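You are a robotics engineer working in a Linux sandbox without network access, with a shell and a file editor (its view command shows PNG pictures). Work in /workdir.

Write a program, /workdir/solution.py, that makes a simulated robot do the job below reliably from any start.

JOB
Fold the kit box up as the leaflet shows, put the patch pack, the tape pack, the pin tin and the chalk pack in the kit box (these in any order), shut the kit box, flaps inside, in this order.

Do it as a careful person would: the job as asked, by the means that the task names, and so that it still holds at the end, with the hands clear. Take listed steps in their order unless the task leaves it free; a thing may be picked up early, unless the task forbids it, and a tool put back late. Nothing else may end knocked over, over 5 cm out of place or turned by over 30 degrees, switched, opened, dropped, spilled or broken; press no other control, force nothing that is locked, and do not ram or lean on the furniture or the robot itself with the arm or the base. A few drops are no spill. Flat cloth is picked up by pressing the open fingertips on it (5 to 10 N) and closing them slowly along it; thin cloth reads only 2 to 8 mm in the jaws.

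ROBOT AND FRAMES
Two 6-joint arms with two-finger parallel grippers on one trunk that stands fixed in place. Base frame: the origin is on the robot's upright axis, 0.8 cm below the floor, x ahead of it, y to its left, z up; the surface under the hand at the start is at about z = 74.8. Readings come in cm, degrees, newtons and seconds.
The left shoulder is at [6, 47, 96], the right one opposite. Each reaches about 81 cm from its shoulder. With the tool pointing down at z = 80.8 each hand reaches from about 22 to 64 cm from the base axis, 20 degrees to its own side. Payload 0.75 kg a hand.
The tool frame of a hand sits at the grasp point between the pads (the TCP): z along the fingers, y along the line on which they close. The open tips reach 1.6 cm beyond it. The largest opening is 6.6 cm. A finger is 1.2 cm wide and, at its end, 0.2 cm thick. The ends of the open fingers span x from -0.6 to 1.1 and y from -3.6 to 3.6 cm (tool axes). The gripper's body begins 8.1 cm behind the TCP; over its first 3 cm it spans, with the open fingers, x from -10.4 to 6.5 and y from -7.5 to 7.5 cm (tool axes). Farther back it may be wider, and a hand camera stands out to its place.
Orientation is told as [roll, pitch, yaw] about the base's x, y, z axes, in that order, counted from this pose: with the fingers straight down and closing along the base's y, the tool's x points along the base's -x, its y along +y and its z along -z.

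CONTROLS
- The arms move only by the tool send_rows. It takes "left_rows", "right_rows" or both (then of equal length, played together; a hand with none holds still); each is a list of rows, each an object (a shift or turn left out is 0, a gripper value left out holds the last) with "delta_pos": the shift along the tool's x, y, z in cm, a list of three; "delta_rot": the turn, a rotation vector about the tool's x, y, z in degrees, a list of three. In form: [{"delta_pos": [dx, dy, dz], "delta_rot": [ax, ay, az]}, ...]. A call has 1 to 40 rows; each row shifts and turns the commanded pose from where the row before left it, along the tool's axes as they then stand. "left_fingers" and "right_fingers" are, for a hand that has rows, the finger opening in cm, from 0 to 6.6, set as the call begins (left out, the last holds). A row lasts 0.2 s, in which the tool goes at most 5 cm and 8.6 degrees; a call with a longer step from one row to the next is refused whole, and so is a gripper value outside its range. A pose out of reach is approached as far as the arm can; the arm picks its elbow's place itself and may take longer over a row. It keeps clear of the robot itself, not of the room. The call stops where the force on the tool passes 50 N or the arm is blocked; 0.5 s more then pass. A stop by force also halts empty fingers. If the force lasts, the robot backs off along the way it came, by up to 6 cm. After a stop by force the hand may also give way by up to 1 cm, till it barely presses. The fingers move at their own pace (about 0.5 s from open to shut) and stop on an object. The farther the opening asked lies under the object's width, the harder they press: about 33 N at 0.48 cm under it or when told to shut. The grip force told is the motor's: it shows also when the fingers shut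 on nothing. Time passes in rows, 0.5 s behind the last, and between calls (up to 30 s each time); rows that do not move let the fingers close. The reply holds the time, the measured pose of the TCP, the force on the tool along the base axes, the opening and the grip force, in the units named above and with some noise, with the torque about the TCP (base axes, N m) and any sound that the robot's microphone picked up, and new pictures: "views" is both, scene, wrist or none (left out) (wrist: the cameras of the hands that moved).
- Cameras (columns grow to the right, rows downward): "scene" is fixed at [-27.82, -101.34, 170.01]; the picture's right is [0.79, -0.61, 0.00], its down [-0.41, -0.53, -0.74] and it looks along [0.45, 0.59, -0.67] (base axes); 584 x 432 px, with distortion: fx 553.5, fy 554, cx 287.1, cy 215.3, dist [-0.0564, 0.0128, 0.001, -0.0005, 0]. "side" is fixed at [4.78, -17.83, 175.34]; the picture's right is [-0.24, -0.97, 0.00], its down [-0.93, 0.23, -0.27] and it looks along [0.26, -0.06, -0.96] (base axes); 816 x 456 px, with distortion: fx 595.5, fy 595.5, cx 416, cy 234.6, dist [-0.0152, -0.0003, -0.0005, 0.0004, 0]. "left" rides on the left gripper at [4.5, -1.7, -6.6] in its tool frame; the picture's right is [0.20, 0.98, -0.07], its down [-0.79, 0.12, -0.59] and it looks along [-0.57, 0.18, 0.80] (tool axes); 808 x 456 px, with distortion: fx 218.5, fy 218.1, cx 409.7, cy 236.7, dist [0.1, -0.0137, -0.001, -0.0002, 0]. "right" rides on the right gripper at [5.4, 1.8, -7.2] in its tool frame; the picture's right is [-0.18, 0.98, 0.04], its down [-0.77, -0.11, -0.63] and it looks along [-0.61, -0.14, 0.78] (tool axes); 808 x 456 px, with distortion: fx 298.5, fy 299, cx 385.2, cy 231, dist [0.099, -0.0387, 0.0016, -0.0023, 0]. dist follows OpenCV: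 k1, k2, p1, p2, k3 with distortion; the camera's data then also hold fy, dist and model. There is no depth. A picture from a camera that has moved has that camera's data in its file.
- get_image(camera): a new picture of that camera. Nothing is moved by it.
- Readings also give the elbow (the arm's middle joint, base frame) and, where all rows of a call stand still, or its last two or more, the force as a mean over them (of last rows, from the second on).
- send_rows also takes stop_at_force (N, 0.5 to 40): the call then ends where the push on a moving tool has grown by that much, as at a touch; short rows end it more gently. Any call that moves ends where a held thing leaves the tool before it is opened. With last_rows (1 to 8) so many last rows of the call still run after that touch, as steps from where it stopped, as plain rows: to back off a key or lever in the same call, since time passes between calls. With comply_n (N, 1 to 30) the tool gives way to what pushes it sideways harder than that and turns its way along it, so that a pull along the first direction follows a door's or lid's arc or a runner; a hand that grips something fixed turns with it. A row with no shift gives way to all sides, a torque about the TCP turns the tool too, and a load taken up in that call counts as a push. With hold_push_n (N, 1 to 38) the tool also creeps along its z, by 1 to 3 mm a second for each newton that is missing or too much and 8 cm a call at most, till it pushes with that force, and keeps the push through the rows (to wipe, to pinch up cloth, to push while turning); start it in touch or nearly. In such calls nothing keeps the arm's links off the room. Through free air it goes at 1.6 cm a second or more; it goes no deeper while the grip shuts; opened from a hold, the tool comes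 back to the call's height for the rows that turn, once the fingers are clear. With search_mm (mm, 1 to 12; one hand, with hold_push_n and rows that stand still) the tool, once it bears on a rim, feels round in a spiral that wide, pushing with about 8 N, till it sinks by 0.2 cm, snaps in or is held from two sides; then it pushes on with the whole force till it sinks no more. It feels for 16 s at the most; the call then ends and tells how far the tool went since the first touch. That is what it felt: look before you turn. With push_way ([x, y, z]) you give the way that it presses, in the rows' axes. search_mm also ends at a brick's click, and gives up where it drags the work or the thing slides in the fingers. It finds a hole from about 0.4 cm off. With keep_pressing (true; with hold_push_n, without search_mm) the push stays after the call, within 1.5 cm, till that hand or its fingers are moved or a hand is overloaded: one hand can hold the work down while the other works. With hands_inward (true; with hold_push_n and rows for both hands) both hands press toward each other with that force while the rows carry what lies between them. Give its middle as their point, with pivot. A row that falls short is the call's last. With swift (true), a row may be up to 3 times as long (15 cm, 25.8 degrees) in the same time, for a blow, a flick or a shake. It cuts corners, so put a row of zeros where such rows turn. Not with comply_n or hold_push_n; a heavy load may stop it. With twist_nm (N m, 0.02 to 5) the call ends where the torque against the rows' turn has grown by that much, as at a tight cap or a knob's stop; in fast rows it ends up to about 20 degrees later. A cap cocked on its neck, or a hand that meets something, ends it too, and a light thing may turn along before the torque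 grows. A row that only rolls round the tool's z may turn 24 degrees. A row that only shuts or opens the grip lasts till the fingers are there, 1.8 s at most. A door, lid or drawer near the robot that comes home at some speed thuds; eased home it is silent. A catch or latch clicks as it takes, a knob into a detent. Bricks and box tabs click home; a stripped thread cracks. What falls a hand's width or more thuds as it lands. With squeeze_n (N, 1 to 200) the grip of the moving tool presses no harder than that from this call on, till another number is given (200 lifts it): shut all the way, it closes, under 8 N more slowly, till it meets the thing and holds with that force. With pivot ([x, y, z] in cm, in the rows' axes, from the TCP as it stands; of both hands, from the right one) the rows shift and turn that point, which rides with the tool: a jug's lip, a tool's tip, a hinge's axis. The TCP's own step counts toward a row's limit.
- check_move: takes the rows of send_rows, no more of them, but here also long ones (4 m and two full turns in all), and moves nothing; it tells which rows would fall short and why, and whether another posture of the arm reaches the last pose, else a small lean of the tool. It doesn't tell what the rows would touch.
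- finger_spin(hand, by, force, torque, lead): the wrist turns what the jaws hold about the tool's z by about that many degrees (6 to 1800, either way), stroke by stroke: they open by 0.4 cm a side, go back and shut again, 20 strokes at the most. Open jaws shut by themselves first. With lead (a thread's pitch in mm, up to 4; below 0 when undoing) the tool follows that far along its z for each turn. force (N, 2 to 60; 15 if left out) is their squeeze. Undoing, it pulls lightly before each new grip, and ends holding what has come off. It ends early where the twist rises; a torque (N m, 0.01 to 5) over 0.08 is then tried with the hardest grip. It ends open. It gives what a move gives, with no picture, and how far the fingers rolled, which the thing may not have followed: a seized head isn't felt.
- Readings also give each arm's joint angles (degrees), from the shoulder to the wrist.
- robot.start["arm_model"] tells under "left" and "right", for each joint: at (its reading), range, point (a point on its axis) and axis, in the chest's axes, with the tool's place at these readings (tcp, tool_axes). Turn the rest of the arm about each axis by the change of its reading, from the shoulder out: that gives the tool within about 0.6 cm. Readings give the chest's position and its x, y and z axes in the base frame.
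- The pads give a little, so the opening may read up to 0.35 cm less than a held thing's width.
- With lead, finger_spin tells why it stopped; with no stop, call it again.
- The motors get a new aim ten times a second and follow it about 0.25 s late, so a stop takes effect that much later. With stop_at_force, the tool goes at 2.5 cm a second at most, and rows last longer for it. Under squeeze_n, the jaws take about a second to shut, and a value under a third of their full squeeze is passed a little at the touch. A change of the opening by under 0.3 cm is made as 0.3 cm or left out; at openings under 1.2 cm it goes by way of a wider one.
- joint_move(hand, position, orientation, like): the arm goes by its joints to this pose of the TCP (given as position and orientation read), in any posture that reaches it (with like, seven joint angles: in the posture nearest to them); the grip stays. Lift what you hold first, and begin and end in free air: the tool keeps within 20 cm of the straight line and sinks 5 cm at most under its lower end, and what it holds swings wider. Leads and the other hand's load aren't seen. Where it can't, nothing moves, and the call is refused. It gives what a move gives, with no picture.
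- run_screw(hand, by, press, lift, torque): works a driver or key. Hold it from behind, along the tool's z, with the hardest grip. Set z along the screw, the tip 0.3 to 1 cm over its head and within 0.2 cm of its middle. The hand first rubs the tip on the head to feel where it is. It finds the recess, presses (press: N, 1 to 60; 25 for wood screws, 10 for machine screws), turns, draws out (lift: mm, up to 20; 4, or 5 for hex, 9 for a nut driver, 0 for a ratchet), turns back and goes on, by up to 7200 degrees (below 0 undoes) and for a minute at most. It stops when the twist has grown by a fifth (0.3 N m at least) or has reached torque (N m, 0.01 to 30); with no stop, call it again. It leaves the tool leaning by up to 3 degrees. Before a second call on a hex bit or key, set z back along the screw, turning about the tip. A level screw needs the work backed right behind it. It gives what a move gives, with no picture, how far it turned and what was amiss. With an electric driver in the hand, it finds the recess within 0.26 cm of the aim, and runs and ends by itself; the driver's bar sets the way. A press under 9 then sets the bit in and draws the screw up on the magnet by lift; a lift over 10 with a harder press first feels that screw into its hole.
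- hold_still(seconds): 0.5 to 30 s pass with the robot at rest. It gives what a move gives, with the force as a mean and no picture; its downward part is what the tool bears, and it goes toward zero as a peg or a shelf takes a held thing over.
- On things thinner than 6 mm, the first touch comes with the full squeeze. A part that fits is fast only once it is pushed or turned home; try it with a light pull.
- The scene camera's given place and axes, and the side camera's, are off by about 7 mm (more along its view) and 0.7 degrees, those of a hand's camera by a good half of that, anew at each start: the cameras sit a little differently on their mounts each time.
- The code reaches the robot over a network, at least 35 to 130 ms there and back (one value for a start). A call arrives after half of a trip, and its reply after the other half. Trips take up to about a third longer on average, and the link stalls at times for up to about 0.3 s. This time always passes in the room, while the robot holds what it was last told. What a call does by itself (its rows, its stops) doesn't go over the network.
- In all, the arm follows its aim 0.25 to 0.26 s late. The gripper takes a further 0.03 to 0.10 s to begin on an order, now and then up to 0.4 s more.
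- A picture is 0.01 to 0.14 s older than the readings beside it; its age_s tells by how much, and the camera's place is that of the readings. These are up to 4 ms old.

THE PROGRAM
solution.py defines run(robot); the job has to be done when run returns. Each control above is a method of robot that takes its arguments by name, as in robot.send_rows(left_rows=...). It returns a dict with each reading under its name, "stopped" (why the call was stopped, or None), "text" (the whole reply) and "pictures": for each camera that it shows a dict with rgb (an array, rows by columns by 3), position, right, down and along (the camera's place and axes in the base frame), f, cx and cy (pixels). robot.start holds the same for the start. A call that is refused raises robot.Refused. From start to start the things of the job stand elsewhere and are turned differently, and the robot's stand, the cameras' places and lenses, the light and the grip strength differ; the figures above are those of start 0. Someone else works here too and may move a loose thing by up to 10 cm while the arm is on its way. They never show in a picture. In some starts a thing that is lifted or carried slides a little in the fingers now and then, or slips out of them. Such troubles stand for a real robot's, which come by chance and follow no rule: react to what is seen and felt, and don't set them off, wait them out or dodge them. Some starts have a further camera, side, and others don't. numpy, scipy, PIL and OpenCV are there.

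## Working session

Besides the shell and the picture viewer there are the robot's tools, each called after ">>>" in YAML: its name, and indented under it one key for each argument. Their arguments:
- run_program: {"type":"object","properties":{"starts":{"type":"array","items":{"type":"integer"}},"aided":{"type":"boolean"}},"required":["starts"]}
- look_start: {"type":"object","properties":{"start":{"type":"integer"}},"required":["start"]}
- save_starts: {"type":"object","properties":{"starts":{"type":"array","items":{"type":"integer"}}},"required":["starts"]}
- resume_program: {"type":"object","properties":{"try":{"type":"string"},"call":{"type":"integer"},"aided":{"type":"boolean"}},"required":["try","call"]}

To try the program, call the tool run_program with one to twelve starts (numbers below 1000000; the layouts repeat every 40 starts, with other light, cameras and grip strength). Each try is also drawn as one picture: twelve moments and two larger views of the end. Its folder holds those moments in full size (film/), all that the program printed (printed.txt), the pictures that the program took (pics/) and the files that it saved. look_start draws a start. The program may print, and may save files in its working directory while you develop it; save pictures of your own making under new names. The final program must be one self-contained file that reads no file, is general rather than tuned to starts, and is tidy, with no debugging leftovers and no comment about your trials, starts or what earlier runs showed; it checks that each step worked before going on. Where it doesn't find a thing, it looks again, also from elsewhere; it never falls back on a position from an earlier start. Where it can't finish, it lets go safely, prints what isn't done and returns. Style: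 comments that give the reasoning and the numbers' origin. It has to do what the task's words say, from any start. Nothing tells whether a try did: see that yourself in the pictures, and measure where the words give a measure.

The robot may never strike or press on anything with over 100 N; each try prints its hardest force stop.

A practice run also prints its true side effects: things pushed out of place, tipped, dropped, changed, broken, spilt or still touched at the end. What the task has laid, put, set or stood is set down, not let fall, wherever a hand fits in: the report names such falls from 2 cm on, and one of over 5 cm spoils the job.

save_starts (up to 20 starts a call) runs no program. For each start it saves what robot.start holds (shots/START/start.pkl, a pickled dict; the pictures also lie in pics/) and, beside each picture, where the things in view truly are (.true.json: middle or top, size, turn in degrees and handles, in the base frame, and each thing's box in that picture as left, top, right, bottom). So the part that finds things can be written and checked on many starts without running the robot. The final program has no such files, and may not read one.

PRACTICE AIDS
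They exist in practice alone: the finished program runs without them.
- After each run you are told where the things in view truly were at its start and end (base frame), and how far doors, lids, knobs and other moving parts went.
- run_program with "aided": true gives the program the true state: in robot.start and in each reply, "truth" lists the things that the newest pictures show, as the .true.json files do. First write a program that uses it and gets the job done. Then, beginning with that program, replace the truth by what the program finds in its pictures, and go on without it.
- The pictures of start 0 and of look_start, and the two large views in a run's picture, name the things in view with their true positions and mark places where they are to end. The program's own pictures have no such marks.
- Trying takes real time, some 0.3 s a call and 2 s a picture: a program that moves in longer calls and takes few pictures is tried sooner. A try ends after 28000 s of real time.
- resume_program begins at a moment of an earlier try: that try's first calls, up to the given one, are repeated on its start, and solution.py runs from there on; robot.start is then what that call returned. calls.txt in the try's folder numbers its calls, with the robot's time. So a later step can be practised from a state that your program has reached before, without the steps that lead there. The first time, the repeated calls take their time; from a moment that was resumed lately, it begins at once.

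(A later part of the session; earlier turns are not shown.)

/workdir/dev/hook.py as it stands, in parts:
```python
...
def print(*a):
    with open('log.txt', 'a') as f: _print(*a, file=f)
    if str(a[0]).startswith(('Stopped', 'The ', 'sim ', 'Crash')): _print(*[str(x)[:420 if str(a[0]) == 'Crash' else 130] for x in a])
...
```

>>> run_program:
  starts: [240,242,245,246,251,253,256,257,262,274]

```text
start 240: the program ran to its end; ended at 2493 s after 1216 calls; force stops 1, the hardest at 50 N; side effects: none; picture: runs/099_start240/film.png
truly, at the start (base frame, cm): kit box middle [36.8, -32.0, 74.9], turned 157.0 degrees; patch pack middle [53.9, -11.6, 75.8], turned 46.0 degrees; kit box inside top [36.7, -32.1, 75.1], turned 157.0 degrees; tape pack middle [49.6, -1.1, 75.7], turned 91.0 degrees; pin tin middle [35.9, 6.1, 75.8], turned -159.0 degrees; chalk pack middle [33.0, -5.8, 75.7], turned -147.0 degrees; leaflet middle [62.1, -38.5, 88.1], turned -100.0 degrees; kit box left side middle [47.2, -36.3, 74.9], turned to -0.0 degrees (shut 90.0, open 0.0); kit box left back ear middle [43.0, -46.2, 74.9], turned to 0.0 degrees (shut 90.0, open 0.0); kit box back wall middle [32.6, -41.9, 74.9], turned to -0.0 degrees (shut 90.0, open 0.0); kit box left front ear middle [51.3, -26.4, 74.9], turned to -0.0 degrees (shut 90.0, open 0.0); kit box front wall middle [41.0, -22.0, 74.9], turned to -0.0 degrees (shut 90.0, open 0.0); side wall middle [55.6, 14.0, 80.8], turned -85.0 degrees; kit box wall top middle [42.1, -19.2, 74.9], turned to -0.0 degrees (shut 90.0, open 0.0); kit box right side middle [26.3, -27.6, 74.9], turned to -0.0 degrees (shut 90.0, open 0.0); kit box right front ear middle [30.5, -17.7, 74.9], turned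 to -0.0 degrees (shut 90.0, open 0.0)
truly, at the end (base frame, cm): kit box middle [37.7, -12.9, 74.9], turned 152.0 degrees; patch pack middle [33.4, -14.7, 76.1], turned -117.0 degrees; kit box inside top [37.6, -13.1, 75.1], turned 152.0 degrees; tape pack middle [36.4, -9.5, 76.0], turned 151.0 degrees; pin tin middle [42.7, -12.6, 76.1], turned -6.0 degrees; chalk pack middle [39.0, -18.3, 76.0], turned 61.0 degrees; rod collar middle [40.2, 41.7, 75.3], turned 114.0 degrees; reel rod middle [50.4, 30.8, 81.7], turned 99.0 degrees; rod collar middle [40.8, 26.0, 75.3], turned 130.0 degrees; kit box back wall middle [33.9, -20.1, 77.6], turned to 90.3 degrees (shut 90.0, open 0.0); kit box left back ear middle [39.2, -22.3, 77.6], turned to 93.9 degrees (shut 90.0, open 0.0); kit box right back ear middle [29.0, -17.0, 77.6], turned to 93.4 degrees (shut 90.0, open 0.0); kit box lid middle [37.5, -13.3, 79.9], turned to 92.1 degrees (shut 90.0, open 0.0); leaflet middle [62.2, -38.5, 88.1], turned -100.0 degrees; rod block middle [54.8, 31.5, 76.2], turned -81.0 degrees; kit box left lid wing middle [44.9, -17.0, 77.9], turned to 88.0 degrees (shut 90.0, open 0.0)
truly, parts that move: kit box left side turns from 90 (shut) to 0 (open) degrees: -0 at the start, -0 to 138.4 on the way, 89.7 at the end; kit box left back ear turns from 90 (shut) to 0 (open) degrees: 0 at the start, -7.7 to 159.2 on the way, 93.9 at the end; kit box back wall turns from 90 (shut) to 0 (open) degrees: -0 at the start, -1.1 to 90.6 on the way, 90.3 at the end; kit box left front ear turns from 90 (shut) to 0 (open) degrees: -0 at the start, -7.7 to 155.9 on the way, 89.6 at the end; kit box front wall turns from 90 (shut) to 0 (open) degrees: -0 at the start, -0.1 to 91 on the way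, 89.5 at the end; kit box wall top turns from 90 (shut) to 0 (open) degrees: -0 at the start, -0.5 to 94 on the way, 92.3 at the end; kit box right side turns from 90 (shut) to 0 (open) degrees: -0 at the start, -0 to 137.7 on the way, 89.7 at the end; kit box right front ear turns from 90 (shut) to 0 (open) degrees: -0 at the start, -6.2 to 159.2 on the way, 89.6 at the end
folding up the far side
  setting the tape pack aside
  setting the patch pack aside
  the move was stopped in row 2 (right hand): the force on the tool passed its limit at 50 N (the readings are from after the stop); the commanded pose is now the measured one
folding up the near side
  moving the box to [40.0, -32.0, -15.0]
folding up the inner
turning in the far back ear
  setting the pin tin aside
  setting the tape pack aside
  setting the chalk pack aside
  moving the box to [34.0, -10.0, 15.0]
turning in the near back ear
turning in the far front ear
turning in the near front ear
  setting the patch pack aside
  moving the box to [38.0, 8.0, 15.0]
lifting the front wall
locking the front wall
folding up the near wing
  moving the box to [38.0, 8.0, 0.0]
folding up the far wing
folding up the tuck
  moving the box to [36.0, 2.0, 15.0]
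  a move fell short
raising the back wall and the lid
packing the tape pack
packing the pin tin
packing the patch pack
packing the chalk pack
  the box seems to have been moved
bringing the lid's wings inside
  moving the box to [36.0, -16.0, -30.0]
  the left hand shut on nothing
shutting the lid
The kit box is folded, packed and shut.

start 242: the program ran to its end; ended at 2582 s after 1311 calls; force stops 0; side effects: none; picture: runs/099_start242/film.png
truly, at the start (base frame, cm): kit box middle [35.9, -30.5, 73.3], turned 158.0 degrees; patch pack middle [40.0, -4.7, 74.1], turned 81.0 degrees; kit box inside top [35.8, -30.6, 73.5], turned 158.0 degrees; tape pack middle [50.2, 9.4, 74.1], turned 95.0 degrees; pin tin middle [42.8, 16.6, 74.2], turned 48.0 degrees; chalk pack middle [50.6, -8.3, 74.1], turned 157.0 degrees; kit box front wall middle [39.9, -20.4, 73.3], turned to -0.0 degrees (shut 90.0, open 0.0); kit box wall top middle [41.0, -17.7, 73.3], turned to -0.0 degrees (shut 90.0, open 0.0); kit box right front ear middle [29.4, -16.3, 73.3], turned to -0.0 degrees (shut 90.0, open 0.0); kit box inner wall middle [42.1, -14.9, 73.3], turned to -0.0 degrees (shut 90.0, open 0.0); kit box right side middle [25.4, -26.3, 73.3], turned to -0.0 degrees (shut 90.0, open 0.0); kit box left front ear middle [50.4, -24.7, 73.3], turned to -0.0 degrees (shut 90.0, open 0.0); kit box left side middle [46.4, -34.7, 73.3], turned to -0.0 degrees (shut 90.0, open 0.0); kit box back wall middle [31.9, -40.5, 73.3], turned to -0.0 degrees (shut 90.0, open 0.0); kit box right back ear middle [21.4, -36.3, 73.3], turned to 0.0 degrees (shut 90.0, open 0.0); side wall middle [48.1, 23.9, 78.9], turned -127.0 degrees
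truly, at the end (base frame, cm): kit box middle [40.8, -10.2, 73.3], turned 152.0 degrees; patch pack middle [36.7, -11.4, 74.4], turned 62.0 degrees; kit box inside top [40.7, -10.3, 73.5], turned 152.0 degrees; tape pack middle [39.3, -6.6, 74.4], turned -29.0 degrees; pin tin middle [45.7, -10.6, 74.5], turned -21.0 degrees; chalk pack middle [42.1, -15.3, 74.4], turned 61.0 degrees; rod collar middle [37.2, 37.9, 73.7], turned 108.0 degrees; reel rod middle [49.4, 40.5, 79.9], turned 73.0 degrees; rod collar middle [42.7, 49.9, 73.7], turned 98.0 degrees; side wall middle [48.1, 23.9, 78.9], turned -127.0 degrees; side wall middle [51.5, 28.3, 78.9], turned -127.0 degrees; kit box back wall middle [36.9, -17.4, 76.0], turned to 90.2 degrees (shut 90.0, open 0.0); kit box left back ear middle [42.2, -19.6, 76.0], turned to 93.6 degrees (shut 90.0, open 0.0); slotted block middle [49.8, 26.1, 74.3], turned -127.0 degrees; reel rod middle [57.6, 37.9, 79.9], turned 73.0 degrees; kit box right back ear middle [32.1, -14.2, 76.0], turned to 93.2 degrees (shut 90.0, open 0.0)
truly, parts that move: kit box front wall turns from 90 (shut) to 0 (open) degrees: -0 at the start, -0.1 to 91.1 on the way, 89.5 at the end; kit box wall top turns from 90 (shut) to 0 (open) degrees: -0 at the start, -0.4 to 93.9 on the way, 92.3 at the end; kit box right front ear turns from 90 (shut) to 0 (open) degrees: -0 at the start, -8.3 to 159.2 on the way, 89.6 at the end; kit box inner wall turns from 90 (shut) to 0 (open) degrees: -0 at the start, -0.3 to 132.1 on the way, 87 at the end; kit box right side turns from 90 (shut) to 0 (open) degrees: -0 at the start, -0 to 138.6 on the way, 89.7 at the end; kit box left front ear turns from 90 (shut) to 0 (open) degrees: -0 at the start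, -16.2 to 156.4 on the way, 89.6 at the end; kit box left side turns from 90 (shut) to 0 (open) degrees: -0 at the start, -0 to 142.1 on the way, 89.7 at the end; kit box back wall turns from 90 (shut) to 0 (open) degrees: -0 at the start, -1.1 to 90.6 on the way, 90.2 at the end
folding up the far side
  setting the patch pack aside
  setting the chalk pack aside
folding up the near side
  moving the box to [40.0, -30.0, -7.5]
folding up the inner
turning in the far back ear
  setting the tape pack aside
  setting the chalk pack aside
  moving the box to [40.0, -6.0, 15.0]
turning in the near back ear
turning in the far front ear
turning in the near front ear
lifting the front wall
locking the front wall
  the tabs did not click
folding up the near wing
  moving the box to [44.0, -2.0, -15.0]
folding up the far wing
  a move fell short
folding up the tuck
raising the back wall and the lid
  setting the pin tin aside
  moving the box to [38.0, 2.0, 15.0]
packing the tape pack
packing the pin tin
packing the patch pack
packing the chalk pack
bringing the lid's wings inside
  moving the box to [40.0, -12.0, -30.0]
  a pose is out of the left hand's reach
shutting the lid
The kit box is folded, packed and shut.

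start 245: the program ran to its end; ended at 2637 s after 1189 calls; force stops 0; side effects: none; picture: runs/099_start245/film.png
truly, at the start (base frame, cm): kit box middle [42.7, -12.5, 75.1], turned 160.0 degrees; patch pack middle [47.2, 18.7, 75.9], turned 76.0 degrees; kit box inside top [42.6, -12.6, 75.3], turned 160.0 degrees; tape pack middle [53.5, 31.0, 75.8], turned -157.0 degrees; pin tin middle [38.8, 21.2, 76.0], turned -86.0 degrees; chalk pack middle [37.7, 10.1, 75.8], turned 64.0 degrees; side wall middle [38.3, 38.9, 81.2], turned -66.0 degrees; kit box right side middle [32.0, -8.6, 75.1], turned to -0.0 degrees (shut 90.0, open 0.0); kit box right back ear middle [28.4, -18.7, 75.1], turned to 0.0 degrees (shut 90.0, open 0.0); kit box right front ear middle [35.7, 1.5, 75.1], turned to -0.0 degrees (shut 90.0, open 0.0); side wall middle [35.8, 44.4, 81.2], turned -66.0 degrees; kit box back wall middle [39.0, -22.7, 75.1], turned to -0.0 degrees (shut 90.0, open 0.0); kit box front wall middle [46.4, -2.3, 75.1], turned to -0.0 degrees (shut 90.0, open 0.0); slotted block middle [37.1, 41.6, 76.2], turned -66.0 degrees; kit box wall top middle [47.4, 0.5, 75.1], turned to -0.0 degrees (shut 90.0, open 0.0); kit box inner wall middle [48.4, 3.3, 75.1], turned to -0.0 degrees (shut 90.0, open 0.0)
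truly, at the end (base frame, cm): kit box middle [36.9, -6.6, 75.1], turned 146.0 degrees; patch pack middle [32.6, -7.7, 76.2], turned 146.0 degrees; kit box inside top [36.9, -6.8, 75.3], turned 146.0 degrees; tape pack middle [36.0, -2.9, 76.1], turned 146.0 degrees; pin tin middle [41.8, -7.5, 76.3], turned -121.0 degrees; chalk pack middle [38.0, -11.7, 76.1], turned 56.0 degrees; side wall middle [35.8, 44.4, 81.2], turned -66.0 degrees; side wall middle [38.3, 38.9, 81.2], turned -66.0 degrees; slotted block middle [37.1, 41.6, 76.2], turned -66.0 degrees; reel rod middle [38.7, 55.0, 81.5], turned 87.0 degrees; rod collar middle [21.0, 50.1, 75.4], turned 108.0 degrees; rod collar middle [29.3, 53.1, 75.4], turned 67.0 degrees; reel rod middle [47.1, 54.5, 81.5], turned 87.0 degrees; rod block middle [42.9, 54.7, 76.3], turned -93.0 degrees; kit box left back ear middle [37.4, -16.2, 77.8], turned to 93.5 degrees (shut 90.0, open 0.0); kit box back wall middle [32.4, -13.4, 77.8], turned to 90.2 degrees (shut 90.0, open 0.0)
truly, parts that move: kit box right side turns from 90 (shut) to 0 (open) degrees: -0 at the start, -0 to 141.8 on the way, 89.7 at the end; kit box right back ear turns from 90 (shut) to 0 (open) degrees: 0 at the start, -14.8 to 156.3 on the way, 92.9 at the end; kit box right front ear turns from 90 (shut) to 0 (open) degrees: -0 at the start, -14.8 to 126 on the way, 89.6 at the end; kit box back wall turns from 90 (shut) to 0 (open) degrees: -0 at the start, -0.7 to 90.6 on the way, 90.2 at the end; kit box front wall turns from 90 (shut) to 0 (open) degrees: -0 at the start, -0.1 to 98 on the way, 89.5 at the end; kit box wall top turns from 90 (shut) to 0 (open) degrees: -0 at the start, -1.3 to 93.9 on the way, 92.1 at the end; kit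 box inner wall turns from 90 (shut) to 0 (open) degrees: -0 at the start, -0.5 to 130.5 on the way, 87.2 at the end; kit box right lid wing turns from 90 (shut) to 0 (open) degrees: 0 at the start, 0 to 108.9 on the way, 88 at the end
folding up the far side
  setting the chalk pack aside
folding up the near side
folding up the inner
  moving the box to [36.0, -10.0, 30.0]
turning in the far back ear
turning in the near back ear
turning in the far front ear
turning in the near front ear
  setting the patch pack aside
  moving the box to [42.0, 0.0, -7.5]
lifting the front wall
locking the front wall
  the inner wall is stuck
folding up the near wing
folding up the far wing
folding up the tuck
raising the back wall and the lid
  moving the box to [38.0, 2.0, 15.0]
packing the tape pack
packing the pin tin
packing the patch pack
packing the chalk pack
bringing the lid's wings inside
  moving the box to [36.0, -8.0, -37.5]
shutting the lid
The kit box is folded, packed and shut.

start 246: the program ran to its end; ended at 2424 s after 1182 calls; force stops 0; side effects: none; picture: runs/099_start246/film.png
truly, at the start (base frame, cm): kit box middle [37.3, -30.7, 73.3], turned 146.0 degrees; patch pack middle [52.6, -5.5, 74.1], turned -117.0 degrees; kit box inside top [37.2, -30.9, 73.4], turned 146.0 degrees; tape pack middle [62.0, -10.4, 74.0], turned 35.0 degrees; pin tin middle [44.3, 7.6, 74.1], turned 90.0 degrees; chalk pack middle [38.5, -2.9, 74.0], turned -78.0 degrees; side wall middle [51.6, 14.1, 79.4], turned -151.0 degrees; kit box back wall middle [31.3, -39.7, 73.3], turned to -0.0 degrees (shut 90.0, open 0.0); kit box left back ear middle [40.8, -45.9, 73.3], turned to 0.0 degrees (shut 90.0, open 0.0); kit box left side middle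 [46.7, -37.0, 73.3], turned to -0.0 degrees (shut 90.0, open 0.0); kit box right front ear middle [33.9, -15.5, 73.3], turned to -0.0 degrees (shut 90.0, open 0.0); side wall middle [57.0, 17.1, 79.4], turned -151.0 degrees; slotted block middle [54.3, 15.6, 74.4], turned -151.0 degrees; kit box lid middle [25.6, -48.3, 73.3], turned to 0.0 degrees (shut 90.0, open 0.0); kit box left lid wing middle [33.9, -54.3, 73.3], turned to 0.0 degrees (shut 90.0, open 0.0); kit box right back ear middle [21.9, -33.4, 73.3], turned to 0.0 degrees (shut 90.0, open 0.0)
truly, at the end (base frame, cm): kit box middle [38.5, -12.9, 73.3], turned 152.0 degrees; patch pack middle [34.4, -14.1, 74.4], turned 62.0 degrees; kit box inside top [38.5, -13.0, 73.4], turned 152.0 degrees; tape pack middle [37.0, -9.3, 74.3], turned 151.0 degrees; pin tin middle [43.5, -13.0, 74.4], turned 91.0 degrees; chalk pack middle [39.9, -17.9, 74.3], turned -118.0 degrees; rod collar middle [45.1, 27.2, 73.6], turned 43.0 degrees; kit box back wall middle [34.7, -20.1, 76.0], turned to 90.0 degrees (shut 90.0, open 0.0); kit box left back ear middle [39.9, -22.4, 76.0], turned to 93.0 degrees (shut 90.0, open 0.0); rod collar middle [49.6, 32.5, 73.6], turned 61.0 degrees; kit box right back ear middle [29.8, -16.9, 76.0], turned to 92.3 degrees (shut 90.0, open 0.0); kit box lid middle [38.3, -13.3, 78.3], turned to 92.4 degrees (shut 90.0, open 0.0); reel rod middle [60.0, 30.8, 80.1], turned 51.0 degrees; kit box left lid wing middle [45.7, -17.1, 76.2], turned to 88.0 degrees (shut 90.0, open 0.0); kit box left side middle [46.2, -17.0, 76.0], turned to 89.6 degrees (shut 90.0, open 0.0); side wall middle [51.6, 14.1, 79.4], turned -151.0 degrees
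truly, parts that move: kit box back wall turns from 90 (shut) to 0 (open) degrees: -0 at the start, -0.6 to 90.6 on the way, 90 at the end; kit box left back ear turns from 90 (shut) to 0 (open) degrees: 0 at the start, -2 to 157.4 on the way, 93 at the end; kit box left side turns from 90 (shut) to 0 (open) degrees: -0 at the start, -0 to 134.8 on the way, 89.6 at the end; kit box right front ear turns from 90 (shut) to 0 (open) degrees: -0 at the start, -10.6 to 159.3 on the way, 89.6 at the end; kit box lid turns from 90 (shut) to 0 (open) degrees: 0 at the start, -0.1 to 92.4 on the way, 92.4 at the end; kit box left lid wing turns from 90 (shut) to 0 (open) degrees: 0 at the start, 0 to 107.3 on the way, 88 at the end; kit box right back ear turns from 90 (shut) to 0 (open) degrees: 0 at the start, -10.6 to 156.3 on the way, 92.3 at the end; kit box right side turns from 90 (shut) to 0 (open) degrees: -0 at the start, -0 to 139.7 on the way, 89.6 at the end
folding up the near side
  setting the patch pack aside
  setting the tape pack aside
folding up the far side
folding up the inner
  moving the box to [42.0, -30.0, -15.0]
turning in the far back ear
  setting the pin tin aside
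  setting the tape pack aside
  setting the chalk pack aside
  moving the box to [36.0, -8.0, 15.0]
turning in the near back ear
turning in the far front ear
turning in the near front ear
  setting the tape pack aside
  moving the box to [40.0, 4.0, 15.0]
lifting the front wall
locking the front wall
folding up the near wing
  moving the box to [44.0, -4.0, -15.0]
folding up the far wing
folding up the tuck
raising the back wall and the lid
  moving the box to [40.0, 0.0, 15.0]
packing the tape pack
packing the pin tin
packing the patch pack
  moving the box to [40.0, 4.0, 30.0]
packing the chalk pack
bringing the lid's wings inside
  moving the box to [38.0, -14.0, -30.0]
shutting the lid
The kit box is folded, packed and shut.

start 251: the program ran to its end; ended at 2544 s after 1259 calls; force stops 0; side effects: none; picture: runs/099_start251/film.png
truly, at the start (base frame, cm): kit box middle [38.6, -27.0, 73.2], turned -171.0 degrees; patch pack middle [41.4, 3.2, 74.0], turned 110.0 degrees; kit box inside top [38.6, -27.2, 73.3], turned -171.0 degrees; tape pack middle [56.9, 1.1, 73.9], turned -42.0 degrees; pin tin middle [33.9, 17.5, 74.1], turned -14.0 degrees; chalk pack middle [31.4, -0.7, 73.9], turned -146.0 degrees; kit box front wall middle [37.0, -16.3, 73.2], turned to -0.0 degrees (shut 90.0, open 0.0); kit box wall top middle [36.5, -13.3, 73.2], turned to -0.0 degrees (shut 90.0, open 0.0); kit box left side middle [49.8, -25.3, 73.2], turned to -0.0 degrees (shut 90.0, open 0.0); kit box right side middle [27.4, -28.7, 73.2], turned to -0.0 degrees (shut 90.0, open 0.0); kit box back wall middle [40.2, -37.7, 73.2], turned to -0.0 degrees (shut 90.0, open 0.0); kit box inner wall middle [36.1, -10.4, 73.2], turned to -0.0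 degrees (shut 90.0, open 0.0); kit box left front ear middle [48.1, -14.7, 73.2], turned to -0.0 degrees (shut 90.0, open 0.0); kit box right front ear middle [25.8, -18.0, 73.2], turned to -0.0 degrees (shut 90.0, open 0.0); kit box left back ear middle [51.3, -35.9, 73.2], turned to 0.0 degrees (shut 90.0, open 0.0); kit box right back ear middle [29.0, -39.3, 73.2], turned to 0.0 degrees (shut 90.0, open 0.0)
truly, at the end (base frame, cm): kit box middle [41.0, -10.2, 73.2], turned 151.0 degrees; patch pack middle [36.7, -11.6, 74.3], turned -29.0 degrees; kit box inside top [40.9, -10.3, 73.3], turned 151.0 degrees; tape pack middle [39.5, -6.1, 74.2], turned 152.0 degrees; pin tin middle [46.1, -10.3, 74.4], turned 2.0 degrees; chalk pack middle [42.4, -15.2, 74.2], turned -119.0 degrees; rod collar middle [35.6, 39.5, 73.5], turned 122.0 degrees; reel rod middle [50.3, 41.4, 80.3], turned 102.0 degrees; rod collar middle [37.4, 51.5, 73.5], turned 127.0 degrees; side wall middle [50.5, 21.9, 78.7], turned -123.0 degrees; kit box back wall middle [37.1, -17.3, 75.8], turned to 90.1 degrees (shut 90.0, open 0.0); side wall middle [53.5, 26.6, 78.7], turned -123.0 degrees; kit box left back ear middle [42.4, -19.6, 75.8], turned to 93.3 degrees (shut 90.0, open 0.0); kit box right back ear middle [32.3, -14.2, 75.8], turned to 91.7 degrees (shut 90.0, open 0.0); rod block middle [54.9, 42.4, 74.5], turned -78.0 degrees; reel rod middle [59.5, 43.4, 80.3], turned 102.0 degrees
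truly, parts that move: kit box front wall turns from 90 (shut) to 0 (open) degrees: -0 at the start, -0.1 to 90.5 on the way, 89.5 at the end; kit box wall top turns from 90 (shut) to 0 (open) degrees: -0 at the start, -0.3 to 93.4 on the way, 91.8 at the end; kit box left side turns from 90 (shut) to 0 (open) degrees: -0 at the start, -0 to 142.2 on the way, 89.7 at the end; kit box right side turns from 90 (shut) to 0 (open) degrees: -0 at the start, -0 to 139.8 on the way, 89.6 at the end; kit box back wall turns from 90 (shut) to 0 (open) degrees: -0 at the start, -0.4 to 90.6 on the way, 90.1 at the end; kit box inner wall turns from 90 (shut) to 0 (open) degrees: -0 at the start, -0.4 to 141.6 on the way, 87.4 at the end; kit box left front ear turns from 90 (shut) to 0 (open) degrees: -0 at the start, -16.5 to 155 on the way, 89.6 at the end; kit box right front ear turns from 90 (shut) to 0 (open) degrees: -0 at the start, -10.7 to 155 on the way, 89.6 at the end
folding up the near side
  setting the tape pack aside
folding up the far side
  moving the box to [42.0, -24.0, -15.0]
folding up the inner
  setting the patch pack aside
  setting the chalk pack aside
  moving the box to [34.0, -12.0, 22.5]
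  a move fell short
  moving the box to [34.0, -12.0, 22.5]
  moving the box to [34.0, -12.0, 22.5]
turning in the far back ear
turning in the near back ear
turning in the far front ear
turning in the near front ear
  moving the box to [38.0, -10.0, 0.0]
lifting the front wall
  setting the pin tin aside
  moving the box to [38.0, 8.0, 15.0]
locking the front wall
folding up the near wing
  moving the box to [38.0, 8.0, 0.0]
folding up the far wing
folding up the tuck
  moving the box to [38.0, 2.0, 15.0]
raising the back wall and the lid
packing the tape pack
packing the pin tin
packing the patch pack
packing the chalk pack
bringing the lid's wings inside
  moving the box to [40.0, -12.0, -30.0]
  a pose is out of the left hand's reach
  a pose is out of the left hand's reach
shutting the lid
The kit box is folded, packed and shut.

start 253: the program ran to its end; ended at 2721 s after 1322 calls; force stops 1, the hardest at 57 N; side effects: none; picture: runs/099_start253/film.png
truly, at the start (base frame, cm): kit box middle [40.2, -2.6, 73.6], turned -156.0 degrees; patch pack middle [23.8, 29.4, 74.4], turned -35.0 degrees; kit box inside top [40.3, -2.8, 73.8], turned -156.0 degrees; tape pack middle [42.2, 33.9, 74.3], turned 158.0 degrees; pin tin middle [23.2, 18.1, 74.5], turned -176.0 degrees; chalk pack middle [29.3, 39.1, 74.3], turned -115.0 degrees; side wall middle [22.6, 51.3, 76.6], turned -45.0 degrees; side wall middle [18.5, 55.6, 76.7], turned -45.0 degrees; slotted block middle [17.8, 56.2, 74.6], turned -45.0 degrees; reel rod middle [6.6, 61.4, 80.3], turned 118.0 degrees; reel rod middle [14.4, 65.6, 80.3], turned 117.0 degrees; rod block middle [10.5, 63.5, 74.8], turned -63.0 degrees; kit box right lid wing middle [39.6, -26.4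, 73.6], turned to 0.0 degrees (shut 90.0, open 0.0); dispenser base middle [1.2, 74.1, 74.6], turned -49.0 degrees; kit box right back ear middle [34.3, -17.0, 73.6], turned to 0.0 degrees (shut 90.0, open 0.0); leaflet middle [22.2, 87.4, 86.7], turned -56.0 degrees
truly, at the end (base frame, cm): kit box middle [40.0, 1.4, 73.6], turned 137.0 degrees; patch pack middle [35.8, 1.8, 74.7], turned 47.0 degrees; kit box inside top [39.9, 1.2, 73.8], turned 137.0 degrees; tape pack middle [39.9, 5.2, 74.6], turned -43.0 degrees; pin tin middle [45.2, 0.3, 74.8], turned 156.0 degrees; chalk pack middle [40.5, -3.9, 74.6], turned 46.0 degrees; side wall middle [23.0, 50.9, 76.3], turned -44.0 degrees; side wall middle [18.2, 55.7, 76.7], turned -35.0 degrees; slotted block middle [18.0, 55.7, 74.6], turned -44.0 degrees; reel rod middle [14.4, 65.6, 80.3], turned 117.0 degrees; reel rod middle [6.6, 61.4, 80.3], turned 118.0 degrees; kit box right front ear middle [41.2, 11.0, 76.3], turned to 89.6 degrees (shut 90.0, open 0.0); kit box right side middle [33.7, 7.3, 76.3], turned to 89.7 degrees (shut 90.0, open 0.0); kit box right lid wing middle [33.8, 6.8, 76.5], turned to 88.0 degrees (shut 90.0, open 0.0); kit box wall top middle [45.4, 7.1, 78.9], turned to 88.7 degrees (shut 90.0, open 0.0)
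truly, parts that move: kit box right lid wing turns from 90 (shut) to 0 (open) degrees: 0 at the start, 0 to 106.6 on the way, 88 at the end; kit box right back ear turns from 90 (shut) to 0 (open) degrees: 0 at the start, -8.8 to 158.3 on the way, 92.7 at the end; kit box right front ear turns from 90 (shut) to 0 (open) degrees: -0 at the start, -8.9 to 159.4 on the way, 89.6 at the end; kit box wall top turns from 90 (shut) to 0 (open) degrees: -0 at the start, -0.3 to 89.9 on the way, 88.7 at the end; kit box front wall turns from 90 (shut) to 0 (open) degrees: -0 at the start, -0.1 to 91.1 on the way, 89.5 at the end; kit box inner wall turns from 90 (shut) to 0 (open) degrees: -0 at the start, -0.4 to 127.3 on the way, 90.5 at the end; kit box right side turns from 90 (shut) to 0 (open) degrees: -0 at the start, -0 to 138.9 on the way, 89.7 at the end; kit box lid flap turns from 90 (shut) to 0 (open) degrees: 0 at the start, 0 to 158.1 on the way, 94.1 at the end
folding up the far side
  setting the tape pack aside
  setting the patch pack aside
  setting the pin tin aside
  moving the box to [38.0, 14.0, 37.5]
folding up the near side
  moving the box to [38.0, 14.0, 37.5]
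  a move fell short
  moving the box to [38.0, 14.0, 37.5]
folding up the inner
  the move was stopped in row 1 (left hand): the force on the tool passed its limit at 57 N (the readings are from after the stop); the commanded pose is now the measured one
turning in the far back ear
  moving the box to [44.0, -10.0, 15.0]
turning in the near back ear
  moving the box to [42.0, 2.0, 7.5]
turning in the far front ear
turning in the near front ear
lifting the front wall
locking the front wall
folding up the near wing
  moving the box to [50.0, 10.0, -45.0]
  moving the box to [50.0, 10.0, -52.5]
  the box seems to have been moved
  moving the box to [50.0, 10.0, -52.5]
  moving the box to [50.0, 10.0, -52.5]
folding up the far wing
  moving the box to [48.0, 6.0, -7.5]
  the box seems to have been moved
  moving the box to [50.0, 2.0, -7.5]
folding up the tuck
  moving the box to [38.0, 4.0, 15.0]
raising the back wall and the lid
packing the tape pack
packing the pin tin
packing the patch pack
packing the chalk pack
bringing the lid's wings inside
  moving the box to [38.0, 0.0, -45.0]
shutting the lid
The kit box is folded, packed and shut.

start 256: the program ran to its end; ended at 2379 s after 1134 calls; force stops 0; side effects: none; picture: runs/099_start256/film.png
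truly, at the start (base frame, cm): kit box middle [39.7, -24.1, 74.2], turned 161.0 degrees; patch pack middle [31.9, -0.3, 75.0], turned 6.0 degrees; kit box inside top [39.6, -24.3, 74.3], turned 161.0 degrees; tape pack middle [54.1, 15.1, 74.9], turned -68.0 degrees; pin tin middle [33.1, 12.0, 75.0], turned 61.0 degrees; chalk pack middle [47.9, 8.7, 74.9], turned 109.0 degrees; kit box right side middle [29.0, -20.5, 74.2], turned to -0.0 degrees (shut 90.0, open 0.0); kit box front wall middle [43.2, -13.9, 74.2], turned to -0.0 degrees (shut 90.0, open 0.0); kit box right front ear middle [32.5, -10.3, 74.2], turned to -0.0 degrees (shut 90.0, open 0.0); kit box wall top middle [44.2, -11.0, 74.2], turned to -0.0 degrees (shut 90.0, open 0.0); kit box inner wall middle [45.1, -8.3, 74.2], turned to -0.0 degrees (shut 90.0, open 0.0); kit box back wall middle [36.2, -34.4, 74.2], turned to -0.0 degrees (shut 90.0, open 0.0); side wall middle [48.5, 26.5, 80.1], turned -70.0 degrees; kit box right back ear middle [25.5, -30.7, 74.2], turned to 0.0 degrees (shut 90.0, open 0.0); kit box left side middle [50.4, -27.8, 74.2], turned to -0.0 degrees (shut 90.0, open 0.0); kit box left front ear middle [53.9, -17.6, 74.2], turned to -0.0 degrees (shut 90.0, open 0.0)
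truly, at the end (base frame, cm): kit box middle [39.6, -5.2, 74.2], turned 145.0 degrees; patch pack middle [35.6, -5.4, 75.3], turned 144.0 degrees; kit box inside top [39.5, -5.3, 74.3], turned 145.0 degrees; tape pack middle [38.4, -1.2, 75.2], turned 144.0 degrees; pin tin middle [44.4, -6.5, 75.3], turned -19.0 degrees; chalk pack middle [40.6, -10.4, 75.2], turned 51.0 degrees; reel rod middle [42.1, 40.3, 81.1], turned 103.0 degrees; rod collar middle [30.8, 34.3, 74.5], turned 85.0 degrees; rod collar middle [29.2, 41.8, 74.5], turned 114.0 degrees; side wall middle [46.5, 32.1, 80.1], turned -70.0 degrees; reel rod middle [51.1, 42.4, 81.1], turned 103.0 degrees; side wall middle [48.5, 26.5, 80.1], turned -70.0 degrees; rod block middle [46.6, 41.4, 75.5], turned -77.0 degrees; slotted block middle [47.5, 29.3, 75.2], turned -70.0 degrees; kit box left back ear middle [40.1, -14.6, 76.8], turned to 97.4 degrees (shut 90.0, open 0.0); dispenser base middle [50.5, 56.7, 75.2], turned -83.0 degrees
truly, parts that move: kit box right side turns from 90 (shut) to 0 (open) degrees: -0 at the start, -0 to 140.1 on the way, 89.8 at the end; kit box front wall turns from 90 (shut) to 0 (open) degrees: -0 at the start, -0.1 to 91.3 on the way, 89.5 at the end; kit box right front ear turns from 90 (shut) to 0 (open) degrees: -0 at the start, -11.3 to 156 on the way, 89.6 at the end; kit box wall top turns from 90 (shut) to 0 (open) degrees: -0 at the start, -0.3 to 89.8 on the way, 88.8 at the end; kit box inner wall turns from 90 (shut) to 0 (open) degrees: -0 at the start, -0.5 to 132.8 on the way, 90.4 at the end; kit box back wall turns from 90 (shut) to 0 (open) degrees: -0 at the start, -1 to 90.7 on the way, 90.6 at the end; kit box right back ear turns from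 90 (shut) to 0 (open) degrees: 0 at the start, -11.2 to 158.6 on the way, 96.3 at the end; kit box left side turns from 90 (shut) to 0 (open) degrees: -0 at the start, -0 to 143.7 on the way, 89.8 at the end
folding up the near side
folding up the far side
folding up the inner
  setting the pin tin aside
  setting the patch pack aside
  moving the box to [34.0, -10.0, 22.5]
turning in the far back ear
turning in the near back ear
turning in the far front ear
turning in the near front ear
  setting the chalk pack aside
  moving the box to [40.0, -6.0, 7.5]
lifting the front wall
locking the front wall
folding up the near wing
folding up the far wing
  moving the box to [36.0, -6.0, -15.0]
folding up the tuck
  moving the box to [38.0, 2.0, 15.0]
  setting the chalk pack aside
raising the back wall and the lid
  setting the pin tin aside
packing the tape pack
packing the pin tin
packing the patch pack
packing the chalk pack
bringing the lid's wings inside
  moving the box to [38.0, -6.0, -37.5]
shutting the lid
The kit box is folded, packed and shut.

start 257: the program ran to its end; ended at 2244 s after 1134 calls; force stops 0; side effects: none; picture: runs/099_start257/film.png
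truly, at the start (base frame, cm): kit box middle [46.1, -11.0, 74.6], turned -170.0 degrees; patch pack middle [29.5, 30.6, 75.4], turned 13.0 degrees; kit box inside top [46.2, -11.1, 74.8], turned -170.0 degrees; tape pack middle [46.5, 15.2, 75.3], turned 87.0 degrees; pin tin middle [31.8, 9.7, 75.5], turned -103.0 degrees; chalk pack middle [41.4, 24.5, 75.5], turned 78.0 degrees; kit box right side middle [35.0, -13.0, 74.6], turned to -0.0 degrees (shut 90.0, open 0.0); kit box right front ear middle [33.1, -2.4, 74.6], turned to -0.0 degrees (shut 90.0, open 0.0); kit box front wall middle [44.2, -0.3, 74.6], turned to -0.0 degrees (shut 90.0, open 0.0); kit box wall top middle [43.7, 2.6, 74.6], turned to -0.0 degrees (shut 90.0, open 0.0); kit box inner wall middle [43.1, 5.5, 74.6], turned to -0.0 degrees (shut 90.0, open 0.0); kit box right back ear middle [37.0, -23.6, 74.6], turned to 0.0 degrees (shut 90.0, open 0.0); side wall middle [51.3, 43.0, 80.4], turned -36.0 degrees; kit box back wall middle [48.1, -21.6, 74.6], turned to -0.0 degrees (shut 90.0, open 0.0); side wall middle [46.5, 46.4, 80.4], turned -36.0 degrees; kit box left front ear middle [55.3, 1.7, 74.6], turned to -0.0 degrees (shut 90.0, open 0.0)
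truly, at the end (base frame, cm): kit box middle [38.4, -4.8, 74.6], turned 144.0 degrees; patch pack middle [33.7, -6.3, 75.7], turned 145.0 degrees; kit box inside top [38.3, -4.9, 74.8], turned 144.0 degrees; tape pack middle [37.3, -1.1, 75.6], turned 144.0 degrees; pin tin middle [43.1, -6.0, 75.8], turned -18.0 degrees; chalk pack middle [39.2, -10.1, 75.8], turned 54.0 degrees; side wall middle [46.5, 46.4, 80.4], turned -36.0 degrees; reel rod middle [38.0, 59.3, 81.2], turned 94.0 degrees; side wall middle [51.3, 43.0, 80.4], turned -36.0 degrees; slotted block middle [48.9, 44.7, 75.7], turned -36.0 degrees; rod collar middle [23.5, 60.8, 75.0], turned 114.0 degrees; reel rod middle [46.6, 59.9, 81.2], turned 94.0 degrees; rod block middle [42.3, 59.6, 75.8], turned -86.0 degrees; kit box left back ear middle [38.5, -14.4, 77.3], turned to 92.3 degrees (shut 90.0, open 0.0); kit box back wall middle [33.6, -11.4, 77.3], turned to 90.3 degrees (shut 90.0, open 0.0); kit box right back ear middle [29.2, -7.6, 77.3], turned to 92.8 degrees (shut 90.0, open 0.0)
truly, parts that move: kit box right side turns from 90 (shut) to 0 (open) degrees: -0 at the start, -0 to 138.5 on the way, 89.7 at the end; kit box right front ear turns from 90 (shut) to 0 (open) degrees: -0 at the start, -8 to 158.8 on the way, 89.6 at the end; kit box front wall turns from 90 (shut) to 0 (open) degrees: -0 at the start, -0.1 to 92.3 on the way, 89.5 at the end; kit box wall top turns from 90 (shut) to 0 (open) degrees: -0 at the start, -0 to 92.5 on the way, 91 at the end; kit box inner wall turns from 90 (shut) to 0 (open) degrees: -0 at the start, -0.4 to 130.5 on the way, 88.2 at the end; kit box right back ear turns from 90 (shut) to 0 (open) degrees: 0 at the start, -8 to 157.4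 on the way, 92.8 at the end; kit box back wall turns from 90 (shut) to 0 (open) degrees: -0 at the start, -1.4 to 90.6 on the way, 90.3 at the end; kit box left front ear turns from 90 (shut) to 0 (open) degrees: -0 at the start, -8.7 to 153.5 on the way, 89.6 at the end
folding up the far side
  setting the tape pack aside
  setting the pin tin aside
  moving the box to [42.0, -16.0, 7.5]
folding up the near side
folding up the inner
  moving the box to [38.0, -10.0, 30.0]
turning in the far back ear
turning in the near back ear
turning in the far front ear
turning in the near front ear
  moving the box to [44.0, 2.0, -7.5]
lifting the front wall
locking the front wall
folding up the near wing
folding up the far wing
folding up the tuck
raising the back wall and the lid
  moving the box to [38.0, 2.0, 15.0]
packing the tape pack
packing the pin tin
packing the patch pack
packing the chalk pack
  the box seems to have been moved
bringing the lid's wings inside
  moving the box to [38.0, -6.0, -37.5]
shutting the lid
The kit box is folded, packed and shut.

start 262: the program ran to its end; ended at 2214 s after 1100 calls; force stops 0; side effects: none; picture: runs/099_start262/film.png
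truly, at the start (base frame, cm): kit box middle [37.7, -16.9, 75.1], turned 170.0 degrees; patch pack middle [37.1, 25.0, 76.0], turned 106.0 degrees; kit box inside top [37.6, -17.1, 75.2], turned 170.0 degrees; tape pack middle [48.4, 15.9, 75.8], turned 171.0 degrees; pin tin middle [57.9, 13.4, 75.9], turned 175.0 degrees; chalk pack middle [52.3, 0.4, 75.9], turned 26.0 degrees; kit box right side middle [26.5, -15.0, 75.1], turned to -0.0 degrees (shut 90.0, open 0.0); kit box front wall middle [39.5, -6.2, 75.1], turned to -0.0 degrees (shut 90.0, open 0.0); kit box right front ear middle [28.3, -4.4, 75.1], turned to -0.0 degrees (shut 90.0, open 0.0); kit box wall top middle [40.0, -3.3, 75.1], turned to -0.0 degrees (shut 90.0, open 0.0); kit box inner wall middle [40.4, -0.4, 75.1], turned to -0.0 degrees (shut 90.0, open 0.0); side wall middle [52.2, 33.0, 80.9], turned -135.0 degrees; kit box back wall middle [35.9, -27.6, 75.1], turned to -0.0 degrees (shut 90.0, open 0.0); kit box right back ear middle [24.7, -25.6, 75.1], turned to 0.0 degrees (shut 90.0, open 0.0); kit box left side middle [48.8, -18.8, 75.1], turned to -0.0 degrees (shut 90.0, open 0.0); kit box left front ear middle [50.6, -8.2, 75.1], turned to -0.0 degrees (shut 90.0, open 0.0)
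truly, at the end (base frame, cm): kit box middle [39.1, -3.7, 75.1], turned 144.0 degrees; patch pack middle [34.6, -4.8, 76.3], turned -37.0 degrees; tape pack middle [38.2, 0.0, 76.1], turned -36.0 degrees; pin tin middle [44.0, -4.8, 76.2], turned 138.0 degrees; chalk pack middle [39.9, -8.9, 76.2], turned -127.0 degrees; rod collar middle [41.2, 46.8, 75.4], turned 86.0 degrees; side wall middle [52.2, 33.0, 80.9], turned -135.0 degrees; reel rod middle [54.2, 49.3, 81.9], turned 83.0 degrees; side wall middle [56.3, 37.2, 80.9], turned -135.0 degrees; rod collar middle [45.0, 57.3, 75.4], turned 51.0 degrees; slotted block middle [54.2, 35.1, 76.1], turned -135.0 degrees; kit box left back ear middle [39.2, -13.3, 77.7], turned to 92.6 degrees (shut 90.0, open 0.0); kit box back wall middle [34.3, -10.3, 77.7], turned to 89.5 degrees (shut 90.0, open 0.0); kit box right front ear middle [39.2, 6.0, 77.7], turned to 89.6 degrees (shut 90.0, open 0.0); rod block middle [58.7, 48.8, 76.3], turned -97.0 degrees; kit box right back ear middle [30.0, -6.5, 77.7], turned to 93.2 degrees (shut 90.0, open 0.0)
truly, parts that move: kit box right side turns from 90 (shut) to 0 (open) degrees: -0 at the start, -0 to 137.5 on the way, 90.8 at the end; kit box front wall turns from 90 (shut) to 0 (open) degrees: -0 at the start, -0.1 to 91.2 on the way, 89.5 at the end; kit box right front ear turns from 90 (shut) to 0 (open) degrees: -0 at the start, -6 to 159.7 on the way, 89.6 at the end; kit box wall top turns from 90 (shut) to 0 (open) degrees: -0 at the start, -0.2 to 92.9 on the way, 91.4 at the end; kit box inner wall turns from 90 (shut) to 0 (open) degrees: -0 at the start, -0.5 to 137.1 on the way, 87.9 at the end; kit box back wall turns from 90 (shut) to 0 (open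) degrees: -0 at the start, -1.3 to 90.6 on the way, 89.5 at the end; kit box right back ear turns from 90 (shut) to 0 (open) degrees: 0 at the start, -5.9 to 157.1 on the way, 93.2 at the end; kit box left side turns from 90 (shut) to 0 (open) degrees: -0 at the start, -0 to 138.9 on the way, 89.7 at the end
folding up the far side
  setting the pin tin aside
  setting the chalk pack aside
folding up the near side
  moving the box to [40.0, -20.0, -7.5]
folding up the inner
turning in the far back ear
  setting the tape pack aside
  moving the box to [38.0, 2.0, 0.0]
turning in the near back ear
turning in the far front ear
turning in the near front ear
lifting the front wall
locking the front wall
folding up the near wing
folding up the far wing
folding up the tuck
raising the back wall and the lid
  moving the box to [38.0, 2.0, 15.0]
packing the tape pack
packing the pin tin
packing the patch pack
packing the chalk pack
bringing the lid's wings inside
  moving the box to [38.0, -6.0, -37.5]
shutting the lid
The kit box is folded, packed and shut.

start 274: the program ran to its end; ended at 2383 s after 1169 calls; force stops 0; side effects: none; picture: runs/099_start274/film.png
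truly, at the start (base frame, cm): kit box middle [29.0, -16.9, 74.4], turned 177.0 degrees; patch pack middle [52.6, 1.5, 75.2], turned -119.0 degrees; kit box inside top [29.0, -17.1, 74.6], turned 177.0 degrees; tape pack middle [31.3, 9.8, 75.1], turned 49.0 degrees; pin tin middle [63.3, 11.3, 75.2], turned -40.0 degrees; chalk pack middle [35.3, 20.3, 75.2], turned 145.0 degrees; side wall middle [47.0, 28.7, 80.2], turned -142.0 degrees; kit box inner wall middle [29.9, -0.2, 74.4], turned to -0.0 degrees (shut 90.0, open 0.0); kit box left side middle [40.4, -17.4, 74.4], turned to -0.0 degrees (shut 90.0, open 0.0); kit box front wall middle [29.6, -6.1, 74.4], turned to -0.0 degrees (shut 90.0, open 0.0); kit box wall top middle [29.7, -3.1, 74.4], turned to -0.0 degrees (shut 90.0, open 0.0); kit box back wall middle [28.5, -27.7, 74.4], turned to -0.0 degrees (shut 90.0, open 0.0); kit box left front ear middle [40.9, -6.7, 74.4], turned to -0.0 degrees (shut 90.0, open 0.0); kit box right side middle [17.7, -16.4, 74.4], turned to 0.0 degrees (shut 90.0, open 0.0); kit box left back ear middle [39.8, -28.2, 74.4], turned to 0.0 degrees (shut 90.0, open 0.0); side wall middle [51.6, 32.3, 80.2], turned -142.0 degrees
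truly, at the end (base frame, cm): kit box middle [36.9, -5.9, 74.4], turned 144.0 degrees; patch pack middle [32.4, -6.9, 75.5], turned 144.0 degrees; kit box inside top [36.8, -6.0, 74.6], turned 144.0 degrees; tape pack middle [36.0, -1.8, 75.4], turned 143.0 degrees; pin tin middle [42.0, -6.7, 75.5], turned -75.0 degrees; chalk pack middle [37.7, -10.9, 75.5], turned -125.0 degrees; rod collar middle [34.1, 44.5, 74.7], turned 53.0 degrees; side wall middle [47.0, 28.7, 80.2], turned -142.0 degrees; rod collar middle [41.5, 46.3, 74.7], turned 27.0 degrees; side wall middle [51.6, 32.3, 80.2], turned -142.0 degrees; reel rod middle [55.0, 42.3, 80.9], turned 36.0 degrees; slotted block middle [49.3, 30.5, 75.4], turned -142.0 degrees; kit box left back ear middle [37.1, -15.4, 77.1], turned to 93.8 degrees (shut 90.0, open 0.0); kit box back wall middle [32.2, -12.5, 77.1], turned to 90.5 degrees (shut 90.0, open 0.0); reel rod middle [60.1, 35.4, 80.9], turned 36.0 degrees; rod block middle [57.5, 38.8, 75.6], turned -144.0 degrees
truly, parts that move: kit box inner wall turns from 90 (shut) to 0 (open) degrees: -0 at the start, -0.4 to 135.6 on the way, 87.2 at the end; kit box left side turns from 90 (shut) to 0 (open) degrees: -0 at the start, -0 to 139.1 on the way, 89.7 at the end; kit box front wall turns from 90 (shut) to 0 (open) degrees: -0 at the start, -0.2 to 92.2 on the way, 89.5 at the end; kit box wall top turns from 90 (shut) to 0 (open) degrees: -0 at the start, -0.6 to 93.9 on the way, 92.1 at the end; kit box back wall turns from 90 (shut) to 0 (open) degrees: -0 at the start, -1.4 to 90.6 on the way, 90.5 at the end; kit box left front ear turns from 90 (shut) to 0 (open) degrees: -0 at the start, -9.1 to 156.8 on the way, 89.6 at the end; kit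 box right side turns from 90 (shut) to 0 (open) degrees: 0 at the start, 0 to 138.7 on the way, 89.7 at the end; kit box left back ear turns from 90 (shut) to 0 (open) degrees: 0 at the start, -9.1 to 158.7 on the way, 93.8 at the end
folding up the far side
  setting the pin tin aside
  setting the patch pack aside
folding up the near side
  moving the box to [40.0, -22.0, -15.0]
folding up the inner
turning in the far back ear
  setting the tape pack aside
  moving the box to [34.0, -4.0, 7.5]
turning in the near back ear
turning in the far front ear
turning in the near front ear
  moving the box to [40.0, -4.0, -7.5]
lifting the front wall
locking the front wall
folding up the near wing
  moving the box to [46.0, 2.0, -22.5]
folding up the far wing
folding up the tuck
raising the back wall and the lid
  moving the box to [36.0, 2.0, 15.0]
packing the tape pack
packing the pin tin
packing the patch pack
packing the chalk pack
bringing the lid's wings inside
  moving the box to [36.0, -8.0, -37.5]
shutting the lid
The kit box is folded, packed and shut.
```

```bash
cd /workdir && cp solution.py dev/solution_099.py; ls runs/099_start240 runs/099_start240/film; python3 -c "
from PIL import Image
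import glob
print(Image.open('runs/099_start240/film.png').size, Image.open(sorted(glob.glob('runs/099_start240/film/*'))[-1]).size)"; ls -t runs/099_start240/pics | head -8
```

```text
runs/099_start240:
calls.txt
film
film.png
pics
printed.txt
solution.py

runs/099_start240/film:
00_0s.png
01_64s.png
02_129s.png
03_240s.png
04_373s.png
05_570s.png
06_877s.png
07_1087s.png
08_1348s.png
09_1659s.png
10_2040s.png
11_2493s.png
(1280, 1000) (640, 400)
000_left.json
000_left.png
000_right.json
000_right.png
000_scene.json
000_scene.png
000_side.json
000_side.png
```

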